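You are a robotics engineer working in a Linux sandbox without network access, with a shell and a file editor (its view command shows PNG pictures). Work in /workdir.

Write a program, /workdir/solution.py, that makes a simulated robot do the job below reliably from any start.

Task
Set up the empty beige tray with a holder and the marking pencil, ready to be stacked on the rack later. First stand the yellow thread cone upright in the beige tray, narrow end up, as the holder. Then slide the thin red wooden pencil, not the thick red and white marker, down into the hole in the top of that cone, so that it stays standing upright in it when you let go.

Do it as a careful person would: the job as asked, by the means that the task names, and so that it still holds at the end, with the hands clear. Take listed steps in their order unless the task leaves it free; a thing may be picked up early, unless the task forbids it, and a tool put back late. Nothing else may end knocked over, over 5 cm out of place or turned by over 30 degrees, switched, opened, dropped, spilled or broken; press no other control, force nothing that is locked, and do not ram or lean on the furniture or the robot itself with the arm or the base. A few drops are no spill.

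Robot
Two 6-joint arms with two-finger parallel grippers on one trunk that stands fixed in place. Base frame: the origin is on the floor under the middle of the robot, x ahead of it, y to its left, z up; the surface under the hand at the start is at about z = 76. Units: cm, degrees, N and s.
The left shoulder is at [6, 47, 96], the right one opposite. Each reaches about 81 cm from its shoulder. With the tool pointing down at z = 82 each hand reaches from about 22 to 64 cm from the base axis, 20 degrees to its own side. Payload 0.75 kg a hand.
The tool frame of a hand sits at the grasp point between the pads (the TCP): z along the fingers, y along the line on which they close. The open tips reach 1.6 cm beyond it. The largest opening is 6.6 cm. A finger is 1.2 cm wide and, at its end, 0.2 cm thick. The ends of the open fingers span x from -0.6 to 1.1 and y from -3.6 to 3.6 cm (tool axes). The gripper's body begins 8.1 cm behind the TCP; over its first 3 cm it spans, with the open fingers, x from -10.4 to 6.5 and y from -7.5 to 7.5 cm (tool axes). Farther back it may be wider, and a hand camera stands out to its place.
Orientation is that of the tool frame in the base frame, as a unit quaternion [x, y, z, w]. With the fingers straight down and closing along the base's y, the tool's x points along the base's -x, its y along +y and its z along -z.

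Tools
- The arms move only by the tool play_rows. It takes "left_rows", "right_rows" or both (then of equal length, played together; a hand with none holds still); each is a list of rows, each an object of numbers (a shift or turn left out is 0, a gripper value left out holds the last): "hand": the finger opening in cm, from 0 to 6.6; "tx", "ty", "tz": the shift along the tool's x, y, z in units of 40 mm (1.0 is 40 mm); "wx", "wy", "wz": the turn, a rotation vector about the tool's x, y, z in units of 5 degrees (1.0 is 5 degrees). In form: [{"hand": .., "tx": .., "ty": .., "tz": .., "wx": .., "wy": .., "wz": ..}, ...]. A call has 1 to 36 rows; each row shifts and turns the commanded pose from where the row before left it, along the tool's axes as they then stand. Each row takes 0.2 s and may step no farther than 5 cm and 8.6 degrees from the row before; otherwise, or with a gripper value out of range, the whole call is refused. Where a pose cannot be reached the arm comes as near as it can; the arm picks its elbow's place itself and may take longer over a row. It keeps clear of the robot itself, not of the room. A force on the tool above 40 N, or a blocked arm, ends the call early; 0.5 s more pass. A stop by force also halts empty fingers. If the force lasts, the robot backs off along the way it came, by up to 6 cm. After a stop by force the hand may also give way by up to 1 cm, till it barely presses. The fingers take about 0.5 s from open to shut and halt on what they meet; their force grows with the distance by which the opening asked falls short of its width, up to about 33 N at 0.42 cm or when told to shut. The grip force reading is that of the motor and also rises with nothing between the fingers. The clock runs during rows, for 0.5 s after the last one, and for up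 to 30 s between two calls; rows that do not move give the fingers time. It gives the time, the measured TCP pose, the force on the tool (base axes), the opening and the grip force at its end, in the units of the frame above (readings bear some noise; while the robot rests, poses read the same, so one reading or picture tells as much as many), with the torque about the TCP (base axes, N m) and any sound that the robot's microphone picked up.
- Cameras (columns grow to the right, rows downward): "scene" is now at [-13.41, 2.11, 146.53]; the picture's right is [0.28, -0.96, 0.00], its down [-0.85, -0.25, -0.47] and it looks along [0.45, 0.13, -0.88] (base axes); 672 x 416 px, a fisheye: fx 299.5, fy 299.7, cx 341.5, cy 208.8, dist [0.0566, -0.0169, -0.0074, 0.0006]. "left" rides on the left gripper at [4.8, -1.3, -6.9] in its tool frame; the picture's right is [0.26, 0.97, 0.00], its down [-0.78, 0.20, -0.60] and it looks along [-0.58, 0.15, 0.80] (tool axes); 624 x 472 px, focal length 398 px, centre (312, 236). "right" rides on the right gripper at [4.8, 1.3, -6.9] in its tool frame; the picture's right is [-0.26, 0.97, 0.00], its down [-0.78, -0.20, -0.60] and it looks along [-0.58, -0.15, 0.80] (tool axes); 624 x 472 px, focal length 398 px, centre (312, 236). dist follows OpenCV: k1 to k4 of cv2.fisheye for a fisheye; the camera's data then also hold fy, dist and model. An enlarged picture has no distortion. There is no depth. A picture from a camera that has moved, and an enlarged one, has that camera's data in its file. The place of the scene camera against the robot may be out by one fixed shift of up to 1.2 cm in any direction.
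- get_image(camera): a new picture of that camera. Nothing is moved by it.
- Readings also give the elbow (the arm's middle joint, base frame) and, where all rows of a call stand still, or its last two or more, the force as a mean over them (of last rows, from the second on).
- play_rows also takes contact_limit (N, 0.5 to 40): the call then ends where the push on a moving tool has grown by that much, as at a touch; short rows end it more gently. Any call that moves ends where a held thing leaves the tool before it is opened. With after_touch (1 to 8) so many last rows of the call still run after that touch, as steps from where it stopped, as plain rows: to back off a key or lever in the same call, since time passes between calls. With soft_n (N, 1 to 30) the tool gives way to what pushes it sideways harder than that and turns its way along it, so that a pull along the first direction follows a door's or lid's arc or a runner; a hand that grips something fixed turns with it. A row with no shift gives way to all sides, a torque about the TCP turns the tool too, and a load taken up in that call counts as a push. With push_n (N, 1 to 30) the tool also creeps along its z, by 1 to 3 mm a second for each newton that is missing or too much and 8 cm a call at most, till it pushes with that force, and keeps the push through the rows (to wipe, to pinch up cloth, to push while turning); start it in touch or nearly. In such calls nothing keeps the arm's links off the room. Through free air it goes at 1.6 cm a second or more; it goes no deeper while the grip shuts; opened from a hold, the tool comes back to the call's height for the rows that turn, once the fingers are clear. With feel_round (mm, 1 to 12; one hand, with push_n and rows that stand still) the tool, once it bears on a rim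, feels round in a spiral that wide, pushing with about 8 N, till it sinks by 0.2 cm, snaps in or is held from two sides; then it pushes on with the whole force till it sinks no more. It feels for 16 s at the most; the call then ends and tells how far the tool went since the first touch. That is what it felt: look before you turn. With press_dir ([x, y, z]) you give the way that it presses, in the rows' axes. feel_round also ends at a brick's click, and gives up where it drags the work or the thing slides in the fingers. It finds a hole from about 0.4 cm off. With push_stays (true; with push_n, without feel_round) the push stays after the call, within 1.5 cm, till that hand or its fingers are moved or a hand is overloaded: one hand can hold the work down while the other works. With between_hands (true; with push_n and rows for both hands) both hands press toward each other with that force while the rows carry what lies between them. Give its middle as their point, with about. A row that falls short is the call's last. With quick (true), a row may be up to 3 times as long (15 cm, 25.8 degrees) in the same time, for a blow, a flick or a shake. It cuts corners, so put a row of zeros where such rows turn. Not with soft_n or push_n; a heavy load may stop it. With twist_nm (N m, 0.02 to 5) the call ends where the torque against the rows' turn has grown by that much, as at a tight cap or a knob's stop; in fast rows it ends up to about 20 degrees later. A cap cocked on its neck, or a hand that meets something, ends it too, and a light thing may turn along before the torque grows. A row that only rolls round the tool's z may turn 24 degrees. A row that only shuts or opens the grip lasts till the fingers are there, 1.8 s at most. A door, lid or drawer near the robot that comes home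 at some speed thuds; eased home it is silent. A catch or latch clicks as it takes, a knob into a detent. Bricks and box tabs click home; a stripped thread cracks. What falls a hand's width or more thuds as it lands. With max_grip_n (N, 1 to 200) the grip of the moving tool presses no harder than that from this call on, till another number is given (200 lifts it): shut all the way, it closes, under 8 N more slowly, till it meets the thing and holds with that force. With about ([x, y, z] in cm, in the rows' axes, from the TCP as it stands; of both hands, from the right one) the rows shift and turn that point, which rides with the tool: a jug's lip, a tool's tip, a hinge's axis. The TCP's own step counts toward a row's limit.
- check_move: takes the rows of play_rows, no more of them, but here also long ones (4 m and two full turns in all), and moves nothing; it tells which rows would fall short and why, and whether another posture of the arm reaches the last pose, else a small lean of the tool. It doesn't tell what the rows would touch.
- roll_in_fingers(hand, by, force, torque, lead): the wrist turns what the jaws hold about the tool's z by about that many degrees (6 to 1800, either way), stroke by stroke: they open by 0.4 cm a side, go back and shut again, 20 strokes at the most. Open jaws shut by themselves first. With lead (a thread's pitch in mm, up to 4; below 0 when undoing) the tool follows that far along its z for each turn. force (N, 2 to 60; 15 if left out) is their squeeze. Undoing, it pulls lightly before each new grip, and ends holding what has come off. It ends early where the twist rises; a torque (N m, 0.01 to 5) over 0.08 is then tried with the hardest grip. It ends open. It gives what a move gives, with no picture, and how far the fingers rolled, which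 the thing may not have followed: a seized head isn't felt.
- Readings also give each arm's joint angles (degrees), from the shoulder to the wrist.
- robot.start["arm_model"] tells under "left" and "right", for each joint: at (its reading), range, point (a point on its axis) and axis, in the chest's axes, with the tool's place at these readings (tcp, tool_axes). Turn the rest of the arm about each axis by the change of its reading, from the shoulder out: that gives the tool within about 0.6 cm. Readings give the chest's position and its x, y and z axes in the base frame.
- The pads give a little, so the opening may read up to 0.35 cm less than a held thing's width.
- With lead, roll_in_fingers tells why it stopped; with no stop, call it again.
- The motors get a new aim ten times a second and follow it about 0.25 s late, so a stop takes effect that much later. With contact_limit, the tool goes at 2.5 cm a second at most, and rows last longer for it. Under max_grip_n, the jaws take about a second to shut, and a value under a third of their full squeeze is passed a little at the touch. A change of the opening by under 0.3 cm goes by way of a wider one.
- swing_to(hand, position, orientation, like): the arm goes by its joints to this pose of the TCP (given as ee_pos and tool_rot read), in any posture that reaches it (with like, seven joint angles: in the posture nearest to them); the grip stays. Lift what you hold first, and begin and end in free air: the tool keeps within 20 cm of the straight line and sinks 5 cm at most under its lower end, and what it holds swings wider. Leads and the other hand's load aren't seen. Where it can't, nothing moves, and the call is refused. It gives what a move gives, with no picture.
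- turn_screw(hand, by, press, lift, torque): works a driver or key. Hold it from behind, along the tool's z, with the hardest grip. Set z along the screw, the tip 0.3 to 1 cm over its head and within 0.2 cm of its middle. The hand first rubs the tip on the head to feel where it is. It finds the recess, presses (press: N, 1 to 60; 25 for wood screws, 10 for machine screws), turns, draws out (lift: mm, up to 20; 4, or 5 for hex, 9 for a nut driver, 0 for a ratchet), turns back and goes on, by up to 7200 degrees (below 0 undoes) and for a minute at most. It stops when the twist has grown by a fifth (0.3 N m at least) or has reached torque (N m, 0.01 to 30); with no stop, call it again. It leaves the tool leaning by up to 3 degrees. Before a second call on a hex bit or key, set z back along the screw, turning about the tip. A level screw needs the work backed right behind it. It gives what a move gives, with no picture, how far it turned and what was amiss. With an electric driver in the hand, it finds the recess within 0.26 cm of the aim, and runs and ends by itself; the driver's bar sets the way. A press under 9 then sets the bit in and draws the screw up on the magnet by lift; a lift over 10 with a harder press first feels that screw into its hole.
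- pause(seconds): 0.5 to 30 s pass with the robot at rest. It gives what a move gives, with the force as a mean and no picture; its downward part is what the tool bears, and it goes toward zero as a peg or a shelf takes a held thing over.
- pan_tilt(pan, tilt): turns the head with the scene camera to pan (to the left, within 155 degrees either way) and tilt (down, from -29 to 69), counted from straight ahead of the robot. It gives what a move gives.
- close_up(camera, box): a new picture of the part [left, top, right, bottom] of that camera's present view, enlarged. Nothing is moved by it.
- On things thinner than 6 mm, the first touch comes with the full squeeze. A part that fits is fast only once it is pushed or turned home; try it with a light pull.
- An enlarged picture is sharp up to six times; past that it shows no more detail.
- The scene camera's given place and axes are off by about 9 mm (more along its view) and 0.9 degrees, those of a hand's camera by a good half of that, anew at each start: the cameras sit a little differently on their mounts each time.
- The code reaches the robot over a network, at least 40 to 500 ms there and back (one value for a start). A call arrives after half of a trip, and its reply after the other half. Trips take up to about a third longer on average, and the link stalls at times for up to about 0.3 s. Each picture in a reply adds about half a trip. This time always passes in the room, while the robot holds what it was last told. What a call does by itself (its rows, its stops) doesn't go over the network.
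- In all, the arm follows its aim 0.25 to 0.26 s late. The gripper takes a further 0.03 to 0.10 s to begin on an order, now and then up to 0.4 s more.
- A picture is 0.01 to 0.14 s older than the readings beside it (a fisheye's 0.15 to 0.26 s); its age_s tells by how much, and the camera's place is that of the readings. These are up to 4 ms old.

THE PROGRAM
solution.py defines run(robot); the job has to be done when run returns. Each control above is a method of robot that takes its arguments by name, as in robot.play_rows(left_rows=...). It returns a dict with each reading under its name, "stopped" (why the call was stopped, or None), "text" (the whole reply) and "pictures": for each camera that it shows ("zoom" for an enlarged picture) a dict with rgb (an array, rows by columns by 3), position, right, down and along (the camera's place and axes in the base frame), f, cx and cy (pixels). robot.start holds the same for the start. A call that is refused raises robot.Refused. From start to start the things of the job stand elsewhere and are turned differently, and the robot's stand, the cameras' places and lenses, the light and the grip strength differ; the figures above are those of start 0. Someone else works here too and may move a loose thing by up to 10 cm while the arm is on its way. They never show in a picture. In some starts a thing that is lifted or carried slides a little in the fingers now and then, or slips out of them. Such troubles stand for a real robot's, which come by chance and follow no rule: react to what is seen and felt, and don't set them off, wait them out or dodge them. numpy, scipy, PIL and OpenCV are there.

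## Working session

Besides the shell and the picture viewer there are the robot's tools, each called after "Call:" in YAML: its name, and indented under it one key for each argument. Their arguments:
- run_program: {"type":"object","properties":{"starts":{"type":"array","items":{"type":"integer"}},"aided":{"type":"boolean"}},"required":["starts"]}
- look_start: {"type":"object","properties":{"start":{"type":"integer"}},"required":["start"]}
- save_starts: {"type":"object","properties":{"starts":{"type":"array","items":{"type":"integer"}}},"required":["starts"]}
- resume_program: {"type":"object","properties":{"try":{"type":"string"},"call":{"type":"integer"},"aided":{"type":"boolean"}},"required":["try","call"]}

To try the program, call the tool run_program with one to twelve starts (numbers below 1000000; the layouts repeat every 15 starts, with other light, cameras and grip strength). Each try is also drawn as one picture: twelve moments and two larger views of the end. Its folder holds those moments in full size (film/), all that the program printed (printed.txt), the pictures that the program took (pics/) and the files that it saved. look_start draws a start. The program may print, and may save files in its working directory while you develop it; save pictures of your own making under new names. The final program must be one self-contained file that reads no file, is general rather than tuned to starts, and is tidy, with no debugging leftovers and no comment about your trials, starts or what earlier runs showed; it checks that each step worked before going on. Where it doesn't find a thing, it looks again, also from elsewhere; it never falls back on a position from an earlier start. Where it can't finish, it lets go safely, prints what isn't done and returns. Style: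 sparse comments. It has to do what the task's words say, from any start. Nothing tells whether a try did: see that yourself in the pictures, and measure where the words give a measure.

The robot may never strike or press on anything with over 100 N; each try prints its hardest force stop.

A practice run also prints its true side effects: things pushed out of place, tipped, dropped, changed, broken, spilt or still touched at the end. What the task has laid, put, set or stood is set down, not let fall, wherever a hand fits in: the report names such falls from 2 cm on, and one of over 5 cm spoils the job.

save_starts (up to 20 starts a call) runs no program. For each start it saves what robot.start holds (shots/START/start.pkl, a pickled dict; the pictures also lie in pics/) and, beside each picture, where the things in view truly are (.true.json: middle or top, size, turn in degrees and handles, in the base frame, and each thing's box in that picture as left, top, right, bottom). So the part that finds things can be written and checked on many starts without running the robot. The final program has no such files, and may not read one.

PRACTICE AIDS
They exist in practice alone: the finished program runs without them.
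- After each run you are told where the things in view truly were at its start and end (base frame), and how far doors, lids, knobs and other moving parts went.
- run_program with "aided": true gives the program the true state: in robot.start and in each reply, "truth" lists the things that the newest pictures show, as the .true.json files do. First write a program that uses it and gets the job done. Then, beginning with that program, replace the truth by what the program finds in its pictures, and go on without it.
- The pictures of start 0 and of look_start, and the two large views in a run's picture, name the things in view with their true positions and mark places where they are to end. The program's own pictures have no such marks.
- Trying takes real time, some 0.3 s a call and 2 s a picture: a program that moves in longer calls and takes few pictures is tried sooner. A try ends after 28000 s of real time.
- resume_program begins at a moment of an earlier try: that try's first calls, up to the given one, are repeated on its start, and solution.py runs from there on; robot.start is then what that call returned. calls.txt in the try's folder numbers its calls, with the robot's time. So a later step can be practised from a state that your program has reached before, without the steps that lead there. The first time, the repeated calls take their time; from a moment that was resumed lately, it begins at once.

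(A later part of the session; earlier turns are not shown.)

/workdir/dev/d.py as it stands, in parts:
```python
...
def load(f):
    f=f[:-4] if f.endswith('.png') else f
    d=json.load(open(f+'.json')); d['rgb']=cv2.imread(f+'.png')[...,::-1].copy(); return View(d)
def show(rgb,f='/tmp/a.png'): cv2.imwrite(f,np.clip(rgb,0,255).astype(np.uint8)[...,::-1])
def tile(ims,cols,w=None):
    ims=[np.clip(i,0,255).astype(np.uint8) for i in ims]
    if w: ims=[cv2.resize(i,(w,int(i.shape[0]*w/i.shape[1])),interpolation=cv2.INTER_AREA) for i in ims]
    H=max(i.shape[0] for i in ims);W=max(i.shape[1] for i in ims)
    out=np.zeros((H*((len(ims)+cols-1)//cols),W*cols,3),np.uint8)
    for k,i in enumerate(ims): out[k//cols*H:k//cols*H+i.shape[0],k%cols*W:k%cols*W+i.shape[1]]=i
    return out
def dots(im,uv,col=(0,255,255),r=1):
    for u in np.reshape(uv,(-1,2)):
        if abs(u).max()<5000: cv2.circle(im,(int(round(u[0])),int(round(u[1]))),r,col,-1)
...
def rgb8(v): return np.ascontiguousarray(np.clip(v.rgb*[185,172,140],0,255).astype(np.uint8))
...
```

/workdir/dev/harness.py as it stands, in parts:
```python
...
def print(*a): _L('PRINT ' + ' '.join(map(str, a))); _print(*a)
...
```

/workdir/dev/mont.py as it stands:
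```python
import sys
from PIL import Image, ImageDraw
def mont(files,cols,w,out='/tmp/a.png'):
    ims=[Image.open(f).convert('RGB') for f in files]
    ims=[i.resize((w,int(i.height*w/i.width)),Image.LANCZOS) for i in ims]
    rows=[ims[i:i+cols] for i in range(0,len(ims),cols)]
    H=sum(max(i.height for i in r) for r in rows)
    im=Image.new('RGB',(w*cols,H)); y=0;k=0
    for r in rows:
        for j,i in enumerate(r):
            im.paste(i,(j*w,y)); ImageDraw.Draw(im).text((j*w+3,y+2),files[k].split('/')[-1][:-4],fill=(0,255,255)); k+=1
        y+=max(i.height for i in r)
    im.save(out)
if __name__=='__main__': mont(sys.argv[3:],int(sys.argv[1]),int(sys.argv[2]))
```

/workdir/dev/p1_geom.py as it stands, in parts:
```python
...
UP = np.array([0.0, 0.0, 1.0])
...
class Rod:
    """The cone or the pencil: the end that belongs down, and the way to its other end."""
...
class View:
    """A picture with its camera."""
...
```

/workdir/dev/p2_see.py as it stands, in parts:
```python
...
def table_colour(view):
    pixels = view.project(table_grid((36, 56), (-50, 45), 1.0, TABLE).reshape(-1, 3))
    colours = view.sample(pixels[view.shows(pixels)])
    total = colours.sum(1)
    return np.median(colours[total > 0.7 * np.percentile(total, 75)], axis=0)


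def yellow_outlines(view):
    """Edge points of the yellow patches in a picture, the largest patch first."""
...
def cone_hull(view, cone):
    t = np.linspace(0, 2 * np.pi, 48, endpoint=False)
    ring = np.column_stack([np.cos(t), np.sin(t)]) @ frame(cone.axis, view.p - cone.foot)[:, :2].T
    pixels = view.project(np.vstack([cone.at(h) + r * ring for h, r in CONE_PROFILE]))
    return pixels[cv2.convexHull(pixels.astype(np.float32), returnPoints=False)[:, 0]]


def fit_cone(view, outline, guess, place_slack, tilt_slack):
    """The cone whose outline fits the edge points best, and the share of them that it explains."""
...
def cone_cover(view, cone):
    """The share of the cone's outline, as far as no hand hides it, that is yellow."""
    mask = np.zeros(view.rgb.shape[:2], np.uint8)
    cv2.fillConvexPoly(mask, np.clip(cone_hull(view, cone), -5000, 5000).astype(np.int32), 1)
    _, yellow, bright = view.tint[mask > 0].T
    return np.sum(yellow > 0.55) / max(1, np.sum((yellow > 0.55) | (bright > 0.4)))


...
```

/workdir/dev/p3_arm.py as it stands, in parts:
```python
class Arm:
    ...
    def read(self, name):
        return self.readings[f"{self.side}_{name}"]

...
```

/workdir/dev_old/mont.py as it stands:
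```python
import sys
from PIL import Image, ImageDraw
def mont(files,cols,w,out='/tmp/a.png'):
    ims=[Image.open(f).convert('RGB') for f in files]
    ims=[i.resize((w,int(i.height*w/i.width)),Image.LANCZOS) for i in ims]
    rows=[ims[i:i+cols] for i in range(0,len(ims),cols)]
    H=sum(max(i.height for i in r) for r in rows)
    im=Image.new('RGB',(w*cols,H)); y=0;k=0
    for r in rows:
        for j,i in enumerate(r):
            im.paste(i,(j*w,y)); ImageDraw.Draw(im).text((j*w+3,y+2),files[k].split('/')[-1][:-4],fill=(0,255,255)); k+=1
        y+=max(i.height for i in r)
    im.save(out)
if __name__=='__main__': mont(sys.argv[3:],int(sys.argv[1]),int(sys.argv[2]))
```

View /workdir/runs/010_start5/film.png

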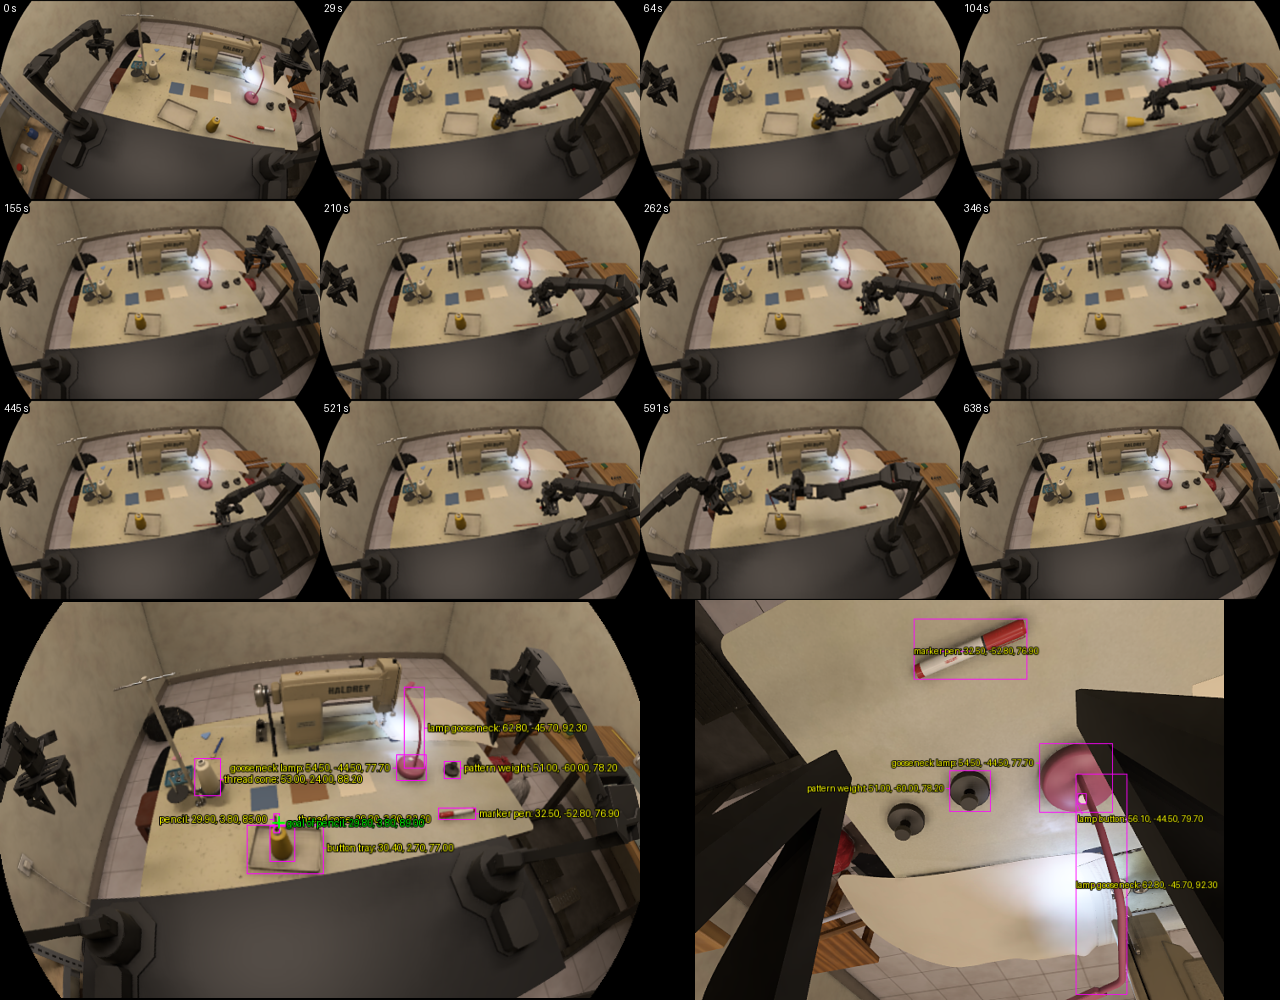

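```bash
cd /workdir && ./lg 010_start5 20 30 all | grep '>' ; ./lg 010_start5 46 56 all | grep '>'; ./lg 010_start5 76 100 all | grep '>'; ./lg 010_start5 140 414 | grep -E "plan_pencil ->|push_n|T pencil" | cut -c1-150
```

```text
 20 24.2 track_cone -> Rod([26.27 -15.65 76.09],[0.03 -0.01 1.],tilt 1.7)
 21 26.5 > r n6 p[26.41, -15.52, 83.62] F[-7.9, -8.7, 4.7] w6.58 q[56, 7, 0, 136, 17, 7, -20] 
 22 26.5 track_cone -> Rod([26.5 -15.91 76.09],[0.02 -0.01 1.],tilt 1.1)
 23 29.0 > r n3 0.0 p[26.54, -15.46, 83.62] F[-7.6, -7.7, 1.8] w5.1 q[56, 7, 0, 136, 17, 7, -20] 
 24 30.9 > r n6 p[26.24, -15.84, 85.95] F[-2.5, 1.2, -13.6] w5.1 q[56, 3, 0, 135, 9, 14, -12] 
 25 32.4 > r n3 p[26.67, -15.44, 87.54] F[-0.9, 2.3, -5.4] w4.19 q[56, 1, 0, 134, 7, 16, -10] 
 26 32.4 track_cone -> None
 26 32.4 clear_spot -> [36.42 -29.12 76.]
 27 33.8 > r n1 p[26.64, -15.34, 87.62] F[1.6, 4.3, 0.1] w4.1 q[56, 1, 0, 134, 8, 16, -11] 
 28 33.8 track_cone -> None
 29 35.8 > r n3 6.6 p[26.67, -15.31, 87.68] F[-1.7, 0.6, -9.8] w6.61 q[56, 1, 0, 134, 8, 16, -11] 
 30 38.5 > r n10 p[24.21, -19.31, 97.17] F[0.9, 2.8, -9.4] w6.61 q[56, -20, 0, 133, 3, 36, -6] 
 46 59.5 track_cone -> Rod([26.63 -15.91 76.25],[0.04 -0.01 1.],tilt 2.1)
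 47 61.8 > r n6 p[26.87, -15.94, 83.79] F[-5.0, -10.1, 7.1] w6.61 q[56, 8, 0, 146, -3, -19, 2] 
 48 61.8 track_cone -> Rod([26.72 -15.99 76.17],[0.02 -0.02 1.],tilt 1.5)
 49 64.3 > r n3 0.0 p[27.04, -15.78, 83.89] F[-3.6, -7.8, 5.7] w4.99 q[56, 8, 0, 146, -3, -19, 2] 
 50 66.2 > r n6 p[26.81, -16.14, 86.24] F[-0.4, -1.1, -14.7] w4.99 q[56, 2, 0, 144, -5, -10, 4] 
 51 67.5 > r n3 p[26.97, -15.77, 87.67] F[2.4, 0.7, -12.2] w4.99 q[56, 0, 0, 144, -7, -9, 6] 
 52 67.5 track_cone -> Rod([26.64 -15.87 79.78],[0.01 -0.03 1.],tilt 1.9)
 52 67.5 held_cone -> 0.00
 53 70.0 > r n7 p[28.17, -10.79, 89.07] F[-6.6, -10.8, 0.8] w4.99 q[58, 4, 0, 135, -8, -6, 8] 
 54 73.0 > r n7 p[29.02, -5.82, 87.78] F[0.9, -0.5, -1.4] w1.77 q[61, 13, 0, 125, 1, -4, -2] stopped in row 7 (right hand): the held thing left the tool; the commanded po
 55 74.7 > r n3 6.6 p[28.98, -5.72, 87.83] F[0.8, 3.5, 2.8] w6.57 q[61, 13, 0, 125, -2, -5, 2] 
 56 77.4 > r n10 p[25.94, -11.25, 95.52] F[6.1, 14.4, -3.8] w6.57 q[61, -8, 0, 132, -2, 9, 1] 
 76 108.2 track_cone -> Rod([29.43 -9.21 79.79],[-0.21 -0.96 -0.18],tilt 100.1)
 77 110.4 > r n6 p[28.04, -15.56, 78.7] F[-8.2, -7.6, 6.5] w6.57 q[49, 19, 0, 130, 53, 15, 101] 
 78 110.4 track_cone -> Rod([29.46 -9.61 79.54],[-0.21 -0.96 -0.16],tilt 99.2)
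 79 112.7 > r n3 0.0 p[28.12, -15.55, 78.67] F[-6.7, -5.6, 3.4] w4.96 q[49, 19, 0, 130, 52, 15, 102] 
 80 114.6 > r n6 p[27.68, -15.98, 81.13] F[-2.3, 1.2, -11.7] w4.96 q[49, 14, 0, 129, 35, 20, 119] 
 81 115.7 > r n2 p[28.18, -15.5, 82.41] F[-2.2, 0.6, -12.0] w4.96 q[49, 13, 0, 129, 36, 21, 118] 
 82 115.7 track_cone -> Rod([29.4 -9.56 83.42],[-0.21 -0.96 -0.18],tilt 100.6)
 82 115.7 held_cone -> 1.29
 83 117.0 > r n1 p[28.21, -15.43, 82.47] F[0.9, 2.0, -8.6] w4.96 q[49, 13, 0, 128, 36, 21, 118] 
 84 117.0 track_cone -> Rod([29.45 -9.56 83.49],[-0.21 -0.96 -0.19],tilt 100.7)
 84 117.0 held_cone -> 0.00
 85 120.2 > r n8 p[29.33, -12.19, 83.7] F[1.1, 2.3, 5.4] w5.13 q[56, 13, 0, 129, -2, 6, 138] 
 86 121.5 > r n3 p[29.09, -12.03, 83.43] F[-2.0, -3.3, 15.8] w5.11 q[56, 13, 0, 129, 2, 5, 133] 
 87 122.9 > r n2 p[28.31, -13.01, 81.22] F[3.4, 2.8, 6.2] w4.98 q[57, 16, 0, 129, -1, 7, 138] 
 88 125.0 > r n7 p[28.53, -10.67, 81.64] F[-6.0, -11.2, 4.9] w4.98 q[58, 17, 0, 129, -8, -1, 123] 
 89 127.1 > r n7 p[29.1, -7.83, 83.42] F[-4.4, -9.9, 4.7] w4.98 q[60, 18, 0, 128, 1, -8, 92] 
 90 129.2 > r n7 p[29.64, -4.74, 84.61] F[-5.3, -10.9, 5.5] w4.98 q[61, 20, 0, 125, 0, -17, 70] 
 91 131.5 > r n7 p[30.24, -1.8, 85.89] F[-5.6, -10.5, 5.8] w4.98 q[62, 24, 0, 122, 0, -25, 48] 
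 92 133.6 > r n7 p[30.84, 1.17, 86.18] F[-5.2, -10.2, 6.4] w4.98 q[63, 29, 0, 119, 0, -35, 25] 
 93 135.7 > r n7 p[31.57, 4.43, 85.68] F[-5.2, -11.7, 7.9] w4.98 q[64, 37, 0, 112, 0, -45, 2] 
 94 136.6 > r n1 p[31.51, 4.6, 85.47] F[-3.9, -12.0, 7.4] w4.98 q[64, 38, 0, 112, 0, -46, 0] 
 95 136.6 track_cone -> Rod([31.17 4.36 79.44],[0.14 0.24 0.96],tilt 15.9)
 95 136.6 held_cone -> 0.00
 96 136.6 find_tray -> (Tray([31.6 4.7 76.],75),0.43)
 97 139.9 > r n6 p[31.44, 4.75, 83.23] F[-4.8, -11.1, 9.2] w4.98 q[64, 42, 0, 111, 0, -49, 0] 
 98 142.0 > r n7 {'push_n': 2.5} p[31.48, 4.85, 83.2] F[-5.0, -12.0, 9.3] w4.98 q[64, 42, 0, 111, 0, -50, 0] 
 99 143.5 > r n3 6.6 p[31.45, 4.85, 83.08] F[-4.6, -8.0, 6.7] w6.59 q[64, 42, 0, 110, 0, -50, 0] 
100 146.0 > r n9 p[27.47, -2.92, 85.6] F[5.9, 11.3, -11.9] w6.59 q[64, 30, 0, 132, 0, -56, 0] 
140 198.0 plan_pencil -> Grasp(right,h14.2,side[0. 0. -1.],p90,f0,roll123)
150 218.5 > r n7 {'push_n': 2.5} p[22.24, -38.48, 78.39] F[0.7, 3.0, 8.5] w2.59 q[28, 1, 0, 156, 0, 23, 130] SHORT 
163 233.9 plan_pencil -> Grasp(right,h14.2,side[0. 0. -1.],p90,f0,roll123)
174 255.5 > r n7 {'push_n': 2.5} p[21.99, -38.41, 79.42] F[-0.1, 2.2, 8.7] w2.62 q[28, -2, 0, 156, 0, 27, 131] SHORT 
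187 271.2 plan_pencil -> Grasp(right,h14.2,side[0. 0. -1.],p90,f0,roll123)
198 291.4 > r n7 {'push_n': 2.5} p[21.94, -38.22, 79.64] F[0.1, 2.5, 6.8] w2.57 q[29, -3, 0, 155, 0, 28, 131] SHORT 
211 307.1 plan_pencil -> Grasp(right,h14.2,side[0. 0. -1.],p90,f0,roll123)
224 330.6 > r n7 {'push_n': 2.5} p[22.11, -38.44, 79.08] F[1.8, 1.3, 8.9] w2.59 q[28, -1, 0, 156, 0, 26, 130] SHORT 
237 346.1 plan_pencil -> Grasp(right,h14.2,side[0. 0. -1.],p90,f0,roll123)
249 367.6 > r n7 {'push_n': 2.5} p[21.92, -38.25, 79.57] F[0.6, 1.5, 8.0] w2.62 q[29, -3, 0, 156, 0, 27, 130] SHORT 
262 383.3 plan_pencil -> Grasp(right,h14.2,side[0. 0. -1.],p90,f0,roll123)
274 405.5 > r n7 {'push_n': 2.5} p[22.06, -38.56, 78.68] F[-1.2, 1.1, 8.1] w2.6 q[28, 0, 0, 156, 0, 25, 129] SHORT 
287 421.2 plan_pencil -> Grasp(right,h14.2,side[0. 0. -1.],p90,f0,roll123)
298 442.6 > r n7 {'push_n': 2.5} p[22.07, -38.48, 79.01] F[2.2, 0.2, 6.8] w2.59 q[28, -1, 0, 156, 0, 25, 130] SHORT 
311 458.1 plan_pencil -> Grasp(right,h14.2,side[0. 0. -1.],p90,f0,roll123)
320 478.9 > r n7 {'push_n': 2.5} p[22.14, -38.45, 78.71] F[0.7, 1.5, 9.0] w2.6 q[28, 0, 0, 156, 0, 24, 130] SHORT 
333 494.3 plan_pencil -> Grasp(right,h14.2,side[0. 0. -1.],p90,f0,roll123)
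342 514.6 > r n7 {'push_n': 2.5} p[22.27, -38.4, 78.54] F[1.8, 3.5, 8.7] w2.57 q[28, 0, 0, 156, 0, 24, 130] SHORT 
355 530.0 plan_pencil -> Grasp(right,h14.2,side[0. 0. -1.],p90,f0,roll123)
372 561.5 T pencil ([22.5, -33.9, 76.4], 81.0, 23)
373 563.2 T pencil ([22.3, -34.1, 79.1], 81.0, 23)
374 565.8 T pencil ([22.7, -34.5, 91.2], 80.0, 22)
375 569.1 T pencil ([38.5, -26.6, 91.9], 79.0, 21)
376 574.9 T pencil ([32.9, -34.5, 92.5], -153.0, 24)
377 579.9 T pencil ([37.9, -30.3, 99.1], -117.0, 88)
381 590.8 T pencil ([30.4, 5.1, 98.2], -78.0, 86)
384 594.0 T pencil ([29.6, 4.2, 98.1], 177.0, 90)
385 595.1 T pencil ([29.5, 3.8, 97.6], -160.0, 89)
389 599.8 T pencil ([29.7, 4.0, 96.3], 81.0, 91)
390 601.5 T pencil ([29.5, 3.9, 94.7], 180.0, 90)
393 605.2 T pencil ([29.5, 3.7, 91.4], -154.0, 89)
396 608.6 T pencil ([29.5, 3.6, 88.1], -153.0, 88)
397 609.5 T pencil ([29.5, 3.9, 88.4], -172.0, 89)
400 612.6 T pencil ([29.6, 3.9, 86.1], -169.0, 89)
403 615.8 T pencil ([29.7, 4.0, 85.0], 171.0, 89)
405 619.7 T pencil ([29.9, 3.8, 85.0], 145.0, 90)
```

```bash
cd /workdir && for r in 010_start12 010_start4 009_start12; do echo $r; grep -nE "slid|left the" runs/$r/log.txt; done; ./lg 010_start12 30 50 all | cut -c1-130;  ./lg 010_start4 22 40 all | cut -c1-130
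```

```text
010_start12
75: 52  70.1 PRINT Setback: the cone has slid in the fingers
010_start4
34: 26  31.4 PRINT Setback: the cone has slid in the fingers
009_start12
56: 42  53.4 PRINT Setback: the cone has slid in the fingers
119: 82 120.5 PRINT Setback: the cone has slid in the fingers
 30 37.2 > r n2 p[35.28, -43.8, 90.67] F[12.9, 4.0, -2.6] w6.61 q[6, -19, 0, 146, 2, 24, -4] 
 31 38.3 > r n1 p[35.3, -44.09, 91.49] F[12.7, -0.1, -2.8] w6.61 q[5, -21, 0, 146, 3, 25, -4] 
 32 38.3 track_cone -> Rod([39.76 -43.34 75.82],[0.05 -0. 1.],tilt 3.1)
 33 40.9 > r n6 p[37.61, -43.73, 87.64] F[-10.9, -2.6, 3.2] w6.61 q[6, -10, 0, 146, 2, 13, -3] 
 34 41.9 > r n1 p[37.92, -43.56, 87.08] F[-9.9, 0.4, 3.6] w6.61 q[5, -8, 0, 145, 6, 12, -8] 
 35 41.9 track_cone -> Rod([39.46 -43.01 75.5],[0.05 -0.01 1.],tilt 3.1)
 36 44.4 > r n6 p[40.01, -43.29, 83.02] F[-9.5, -0.9, 6.0] w6.61 q[6, 4, 0, 143, 2, 3, -2] 
 37 45.4 > r n1 p[40.21, -43.01, 83.03] F[-2.4, -0.4, 7.4] w6.61 q[6, 4, 0, 143, 5, 2, -5] 
 38 46.6 > r n1 p[40.04, -42.97, 82.9] F[2.5, 0.3, 3.0] w6.61 q[7, 4, 0, 143, 8, 2, -9] 
 39 46.6 track_cone -> Rod([39.91 -42.84 75.88],[0.04 -0.02 1.],tilt 2.7)
 40 49.4 T thread cone ([40.8, -43.4, 81.8], -1.0, 0)
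 40 49.4 > r n3 0.0 p[39.89, -42.9, 82.79] F[-0.3, -0.7, 4.6] w4.95 q[6, 4, 0, 144, 18, 2, -19] 
 40 49.4 carry_cone(Rod([33.69 -7.52 76.4],[0. 0. 1.],tilt 0.0))
 41 51.4 T thread cone ([40.0, -43.3, 84.3], 0.0, 1)
 41 51.4 > r n6 p[39.13, -43.03, 85.37] F[0.8, 0.0, -13.9] w4.95 q[6, -2, 0, 143, 4, 11, -5] 
 42 52.6 T thread cone ([40.8, -43.2, 85.5], -1.0, 1)
 42 52.6 > r n2 p[39.85, -42.98, 86.5] F[2.7, -1.1, -10.3] w4.95 q[6, -3, 0, 142, 3, 12, -4] 
 42 52.6 held_cone()
 43 52.6 track_cone -> Rod([39.79 -42.1 79.6],[0.04 -0.02 1.],tilt 2.9)
 43 52.6 held_cone -> 0.00
 44 55.4 T thread cone ([40.0, -38.2, 85.7], 8.0, 1)
 44 55.4 > r n7 p[39.09, -38.22, 86.78] F[2.7, -1.5, -12.6] w4.95 q[15, -4, 0, 141, 2, 12, -3] 
 45 57.7 T thread cone ([39.4, -33.2, 86.5], 16.0, 2)
 45 57.7 > r n7 p[38.45, -33.32, 87.5] F[-9.8, -6.5, 1.7] w4.95 q[23, -3, 0, 140, -1, 12, 1] 
 46 59.9 T thread cone ([38.4, -28.2, 85.7], 23.0, 2)
 46 59.9 > r n7 p[37.58, -28.48, 86.67] F[-9.2, -7.4, 0.7] w4.95 q[30, 0, 0, 137, -1, 11, 0] 
 47 62.1 T thread cone ([37.6, -23.1, 85.6], 30.0, 2)
 47 62.1 > r n7 p[36.74, -23.55, 86.61] F[-9.4, -7.0, 1.0] w4.95 q[38, 4, 0, 133, -1, 12, 0] 
 48 64.3 T thread cone ([36.5, -18.1, 85.7], 36.0, 1)
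 48 64.3 > r n7 p[35.75, -18.72, 86.62] F[-7.2, -8.1, 2.1] w4.95 q[44, 7, 0, 128, -1, 14, 0] 
 49 66.5 T thread cone ([35.6, -13.1, 85.7], 42.0, 1)
 49 66.5 > r n7 p[34.95, -13.84, 86.57] F[-7.8, -9.5, -0.1] w4.95 q[49, 12, 0, 121, -1, 17, 0] 
 50 68.7 T thread cone ([34.6, -8.2, 85.8], 46.0, 1)
 50 68.7 > r n7 p[34.05, -8.98, 86.66] F[-8.7, -10.8, 0.1] w4.95 q[54, 16, 0, 113, 0, 20, 0] 
 22 25.6 track_cone -> Rod([40.12 -20.14 74.94],[0.03 0.02 1.],tilt 2.0)
 23 28.4 > r n3 0.0 p[40.86, -19.51, 83.08] F[-6.2, -4.0, 4.4] w4.23 q[40, 23, 0, 138, 8, -41, -3] 
 23 28.4 carry_cone(Rod([34.64 -0.68 76.4],[0. 0. 1.],tilt 0.0))
 24 30.3 T thread cone ([40.0, -21.8, 84.4], -114.0, 1)
 24 30.3 > r n6 p[40.78, -19.54, 85.63] F[6.7, 5.5, -13.5] w4.23 q[40, 17, 0, 138, 8, -34, -4] 
 25 31.4 T thread cone ([40.2, -21.9, 85.6], -115.0, 1)
 25 31.4 > r n2 p[41.0, -19.59, 86.92] F[9.9, 6.1, -12.4] w4.23 q[41, 15, 0, 138, 10, -33, -6] 
 25 31.4 held_cone()
 26 31.4 track_cone -> Rod([40.55 -20.27 78.86],[0.01 0.02 1.],tilt 1.0)
 26 31.4 held_cone -> 1.03
 26 31.4 PRINT Setback: the cone has slid in the fingers
 26 31.4 let_go()
 26 31.4 lower_cone()
 27 33.6 T thread cone ([40.3, -21.7, 85.1], -115.0, 2)
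 27 33.6 > r n5 p[41.1, -19.43, 86.45] F[0.7, 1.3, 6.2] w4.23 q[41, 16, 0, 138, 10, -36, -5] 
 28 35.8 T thread cone ([40.3, -21.9, 83.7], -115.0, 2)
 28 35.8 > r n7 {'push_n': 2.5} p[41.05, -19.49, 85.01] F[-0.1, -0.6, 7.1] w4.23 q[41, 20, 0, 138, 9, -39, -4] 
 29 37.9 T thread cone ([40.2, -22.0, 82.3], -115.0, 2)
 29 37.9 > r n7 {'push_n': 2.5} p[40.95, -19.57, 83.64] F[-3.7, -2.1, 7.3] w4.23 q[41, 22, 0, 138, 9, -42, -4] 
 30 40.0 T thread cone ([40.3, -22.0, 81.8], -115.0, 1)
 30 40.0 > r n7 {'push_n': 2.5} p[40.98, -19.54, 83.18] F[-6.3, -4.8, 10.1] w4.23 q[41, 24, 0, 138, 8, -43, -3] 
 31 42.1 > r n7 {'push_n': 2.5} p[41.08, -19.47, 83.15] F[-5.8, -6.8, 12.3] w4.23 q[41, 24, 0, 138, 8, -44, -4] 
 31 42.1 release(6.60)
 32 43.6 > r n3 6.6 p[41.05, -19.49, 83.0] F[-4.2, -2.6, 3.6] w6.61 q[41, 24, 0, 138, 8, -44, -3] 
 33 46.3 > r n10 p[34.7, -23.91, 88.64] F[9.7, 6.1, -10.7] w6.61 q[42, 2, 0, 154, 12, -37, -6] 
 34 48.8 > r n9 p[28.86, -27.82, 95.33] F[9.0, 9.2, -2.7] w6.61 q[45, -30, 0, 162, 32, -15, -27] 
 34 48.8 survey()
 35 50.1 > r n3 p[28.41, -28.16, 98.11] F[-1.7, 2.9, -12.0] w6.61 q[40, -38, 0, 159, 16, -1, -14] SHORT 
 36 55.0 > r n21 p[27.72, -49.97, 112.19] F[-9.4, 3.4, -12.3] w6.61 q[-9, -26, 0, 103, 1, 102, -1] 
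 38 55.0 find_cone -> Rod([40.67 -19.74 76.24],[0. 0. 1.],tilt 0.0)
 39 55.0 find_tray -> (Tray([34.4 -0.5 76.],141),0.82)
 40 55.0 take_cone(Grasp(right,h7.4,side[0.79 0.62 0.],p135,f0.0,roll0.0))
```

```bash
cd /workdir && ls runs/010_start5/pics/*right.png | head -14 | tr '\n' ' '; ls runs/010_start4/pics/*right.png | head -8 | tr '\n' ' '
```

```text
runs/010_start5/pics/000_right.png runs/010_start5/pics/017_right.png runs/010_start5/pics/021_right.png runs/010_start5/pics/023_right.png runs/010_start5/pics/025_right.png runs/010_start5/pics/030_right.png runs/010_start5/pics/032_right.png runs/010_start5/pics/048_right.png runs/010_start5/pics/050_right.png runs/010_start5/pics/054_right.png runs/010_start5/pics/056_right.png runs/010_start5/pics/061_right.png runs/010_start5/pics/084_right.png runs/010_start5/pics/088_right.png runs/010_start4/pics/000_right.png runs/010_start4/pics/017_right.png runs/010_start4/pics/021_right.png runs/010_start4/pics/023_right.png runs/010_start4/pics/025_right.png runs/010_start4/pics/030_right.png runs/010_start4/pics/066_right.png runs/010_start4/pics/068_right.png 
```

```bash
cd /workdir && P=runs/010_start5/pics; Q=runs/010_start4/pics; ls $P/*right.png | sed -n 15,20p; ./py dev/mont.py 3 460 $P/025_right.png $P/030_right.png $P/061_right.png $Q/025_right.png $Q/030_right.png $(ls $P/*right.png | sed -n 17p)
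```

```text
runs/010_start5/pics/090_right.png
runs/010_start5/pics/093_right.png
runs/010_start5/pics/097_right.png
runs/010_start5/pics/100_right.png
runs/010_start5/pics/113_right.png
runs/010_start5/pics/137_right.png
```

View /tmp/a.png

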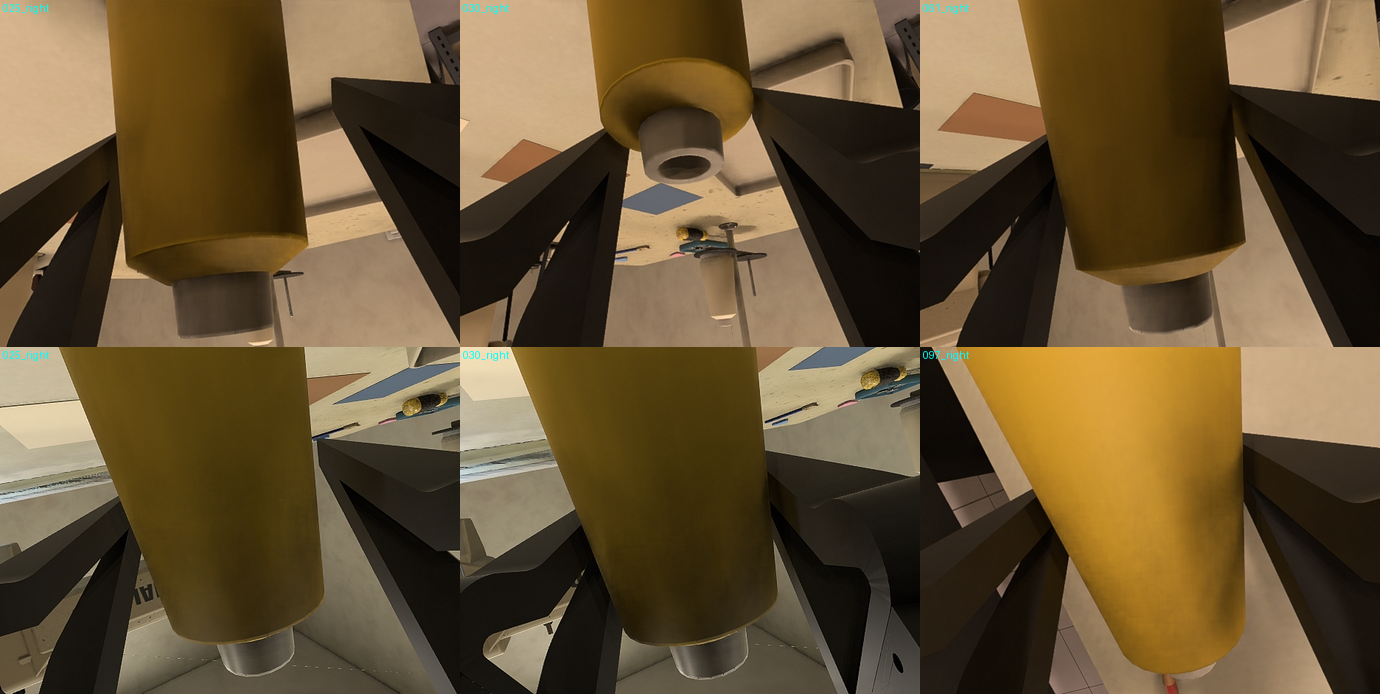

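```bash
cd /workdir && cat >> dev/d.py <<'E'
def loadc(run,n,cam):
    first=sorted(glob.glob(f'/workdir/runs/{run}/pics/*_scene.png'))[1]
    W=table_colour(load(first)) if cam in('zoom','scene') else table_colour(load(f'/workdir/runs/{run}/pics/000_{cam}'))
    f=f'/workdir/runs/{run}/pics/{n:03d}_{cam}'
    d=json.load(open(f+'.json')); d['rgb']=cv2.imread(f+'.png')[...,::-1].copy(); return View(d,W)
E
cat > /tmp/t.py <<'E'
exec(open('/workdir/dev/d.py').read())
v=loadc('010_start5',30,'right')
O=yellow_outlines(v); print([o[2] for o in O])
ims=[]
for dz in (3.9,2,0):
    g=Rod(np.array([26.6,-15.5,76.2+dz]),UP)
    c,share=fit_cone(v,O[0],g,[4.0]*3,12)
    print(c,share,cone_cover(v,c))
    im=rgb8(v); dots(im,O[0][0]); cv2.polylines(im,[cone_hull(v,c).astype(np.int32)],True,(255,0,0)); ims.append(im)
show(tile(ims,3,460))
E
./py /tmp/t.py
```

```text
[34692.5]
Rod(foot=array([ 27.14, -14.91,  79.  ]), axis=array([ 0.01, -0.  ,  1.  ])) 0.5965692503176621 0.5868416652733657
Rod(foot=array([ 26.84, -15.22,  78.02]), axis=array([ 0.01, -0.01,  1.  ])) 0.5965692503176621 0.6781330121979644
Rod(foot=array([ 26.31, -15.79,  76.12]), axis=array([ 0.01, -0.01,  1.  ])) 0.7433290978398982 0.9271761754816673
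```

View /tmp/a.png

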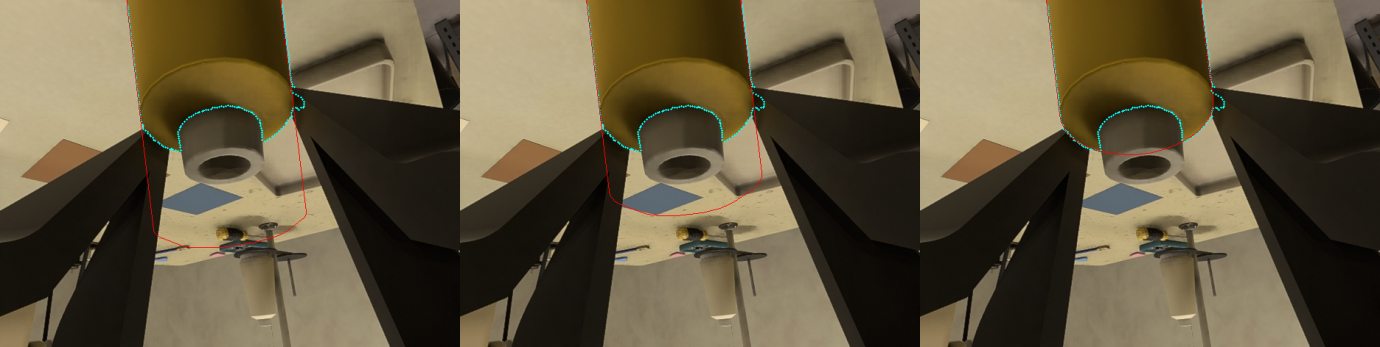

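```bash
cd /workdir && for r in 010_start1 010_start2 010_start12 010_start4 010_start7; do echo == $r; n=$(grep -n "take_pencil(" runs/$r/log.txt | tail -1 | cut -d: -f2 | awk '{print $1}'); ./lg $r $n $((n+22)) all | grep -E "take_pencil\(|T pencil|push_n| 0.0 p" | cut -c1-140 | head -7; done
```

```text
== 010_start1
 53 65.5 take_pencil(Grasp(right,h14.2,side[0. 0. -1.],p90,f0,roll21))
 66 87.3 > r n7 {'push_n': 2.5} p[39.3, -23.73, 77.66] F[-2.8, -2.5, 11.9] w2.56 q[35, 29, 0, 107, 0, 44, 25] 
 67 89.3 > r n7 {'push_n': 2.5} p[39.3, -23.72, 77.66] F[-3.1, -2.9, 9.8] w2.56 q[35, 29, 0, 107, 0, 44, 25] 
 69 91.7 T pencil ([33.6, -24.6, 76.4], -167.0, 19)
 69 91.7 > r n3 0.0 p[39.13, -23.84, 77.67] F[8.7, 5.0, 0.3] w0.55 q[35, 29, 0, 107, 0, 45, 25] 
 70 93.4 T pencil ([33.1, -24.9, 78.6], -167.0, 20)
 71 96.0 T pencil ([33.1, -25.1, 91.7], -168.0, 21)
== 010_start2
 49 76.1 take_pencil(Grasp(right,h14.2,side[0. 0. -1.],p90,f0,roll-15))
 62 104.0 > r n7 {'push_n': 2.5} p[35.82, -17.88, 77.75] F[0.4, -0.8, 13.9] w2.58 q[44, 31, 0, 104, 0, 46, -11] 
 63 106.3 > r n7 {'push_n': 2.5} p[35.82, -17.88, 77.75] F[-0.3, -0.5, 10.6] w2.58 q[44, 31, 0, 104, 0, 46, -11] 
 65 109.2 T pencil ([32.9, -23.2, 76.4], -122.0, 2)
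 65 109.2 > r n3 0.0 p[35.68, -18.03, 77.74] F[3.4, 4.2, 0.9] w0.6 q[44, 31, 0, 104, 0, 46, -11] 
 66 111.1 T pencil ([32.4, -23.8, 78.3], -122.0, 3)
 67 112.6 T pencil ([32.9, -23.2, 79.4], -122.0, 2)
== 010_start12
 67 90.9 take_pencil(Grasp(right,h14.2,side[0. 0. -1.],p90,f0,roll-79))
 80 117.2 > r n7 {'push_n': 2.5} p[30.22, -28.75, 77.64] F[1.0, 1.5, 6.9] w2.59 q[37, 16, 0, 132, 0, 31, -80] 
 81 119.4 > r n7 {'push_n': 2.5} p[30.22, -28.76, 77.6] F[0.5, 0.5, 7.0] w2.61 q[37, 16, 0, 132, 0, 31, -80] 
 83 122.0 T pencil ([32.2, -34.1, 76.4], -63.0, 3)
 83 122.0 > r n3 0.0 p[29.64, -29.14, 77.62] F[-2.8, -2.1, -0.4] w0.58 q[37, 16, 0, 132, 0, 33, -80] 
 84 123.8 T pencil ([31.9, -34.2, 79.0], -63.0, 3)
 85 126.4 T pencil ([31.8, -34.0, 91.5], -62.0, 3)
== 010_start4
 89 125.4 take_pencil(Grasp(right,h14.2,side[0. 0. -1.],p75,f0,roll44))
103 149.4 > r n7 {'push_n': 2.5} p[47.99, -36.3, 77.86] F[2.5, 0.6, 9.4] w2.62 q[19, 29, 0, 110, -20, 33, 62] 
104 151.5 > r n7 {'push_n': 2.5} p[47.99, -36.3, 77.86] F[2.6, 1.0, 10.6] w2.61 q[19, 28, 0, 110, -20, 33, 62] 
106 154.0 T pencil ([42.9, -34.0, 76.4], 151.0, 16)
106 154.0 > r n3 0.0 p[47.7, -36.28, 77.85] F[-0.1, -0.7, 0.4] w0.55 q[19, 28, 0, 110, -19, 34, 61] 
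107 155.7 T pencil ([42.2, -34.2, 78.4], 152.0, 17)
108 158.5 T pencil ([42.2, -34.1, 91.5], 153.0, 16)
== 010_start7
 75 102.6 take_pencil(Grasp(right,h14.2,side[0. 0. -1.],p90,f0,roll18))
 86 124.0 > r n7 {'push_n': 2.5} p[56.13, -32.01, 77.72] F[-19.1, -4.7, 11.0] w2.58 q[17, 47, 0, 72, 0, 61, 19] 
 87 126.0 > r n7 {'push_n': 2.5} p[56.16, -32.0, 77.72] F[-12.3, -3.2, 8.1] w2.58 q[17, 47, 0, 72, 0, 61, 19] 
 89 128.4 > r n3 0.0 p[56.2, -32.11, 77.78] F[4.4, 1.9, 1.9] w0.66 q[17, 47, 0, 72, 0, 61, 20] 
 90 130.1 T pencil ([49.5, -32.0, 77.9], 177.0, 2)
 91 131.4 T pencil ([50.1, -31.9, 79.4], 177.0, 0)
 92 134.0 T pencil ([50.2, -31.8, 91.6], 176.0, 0)
```

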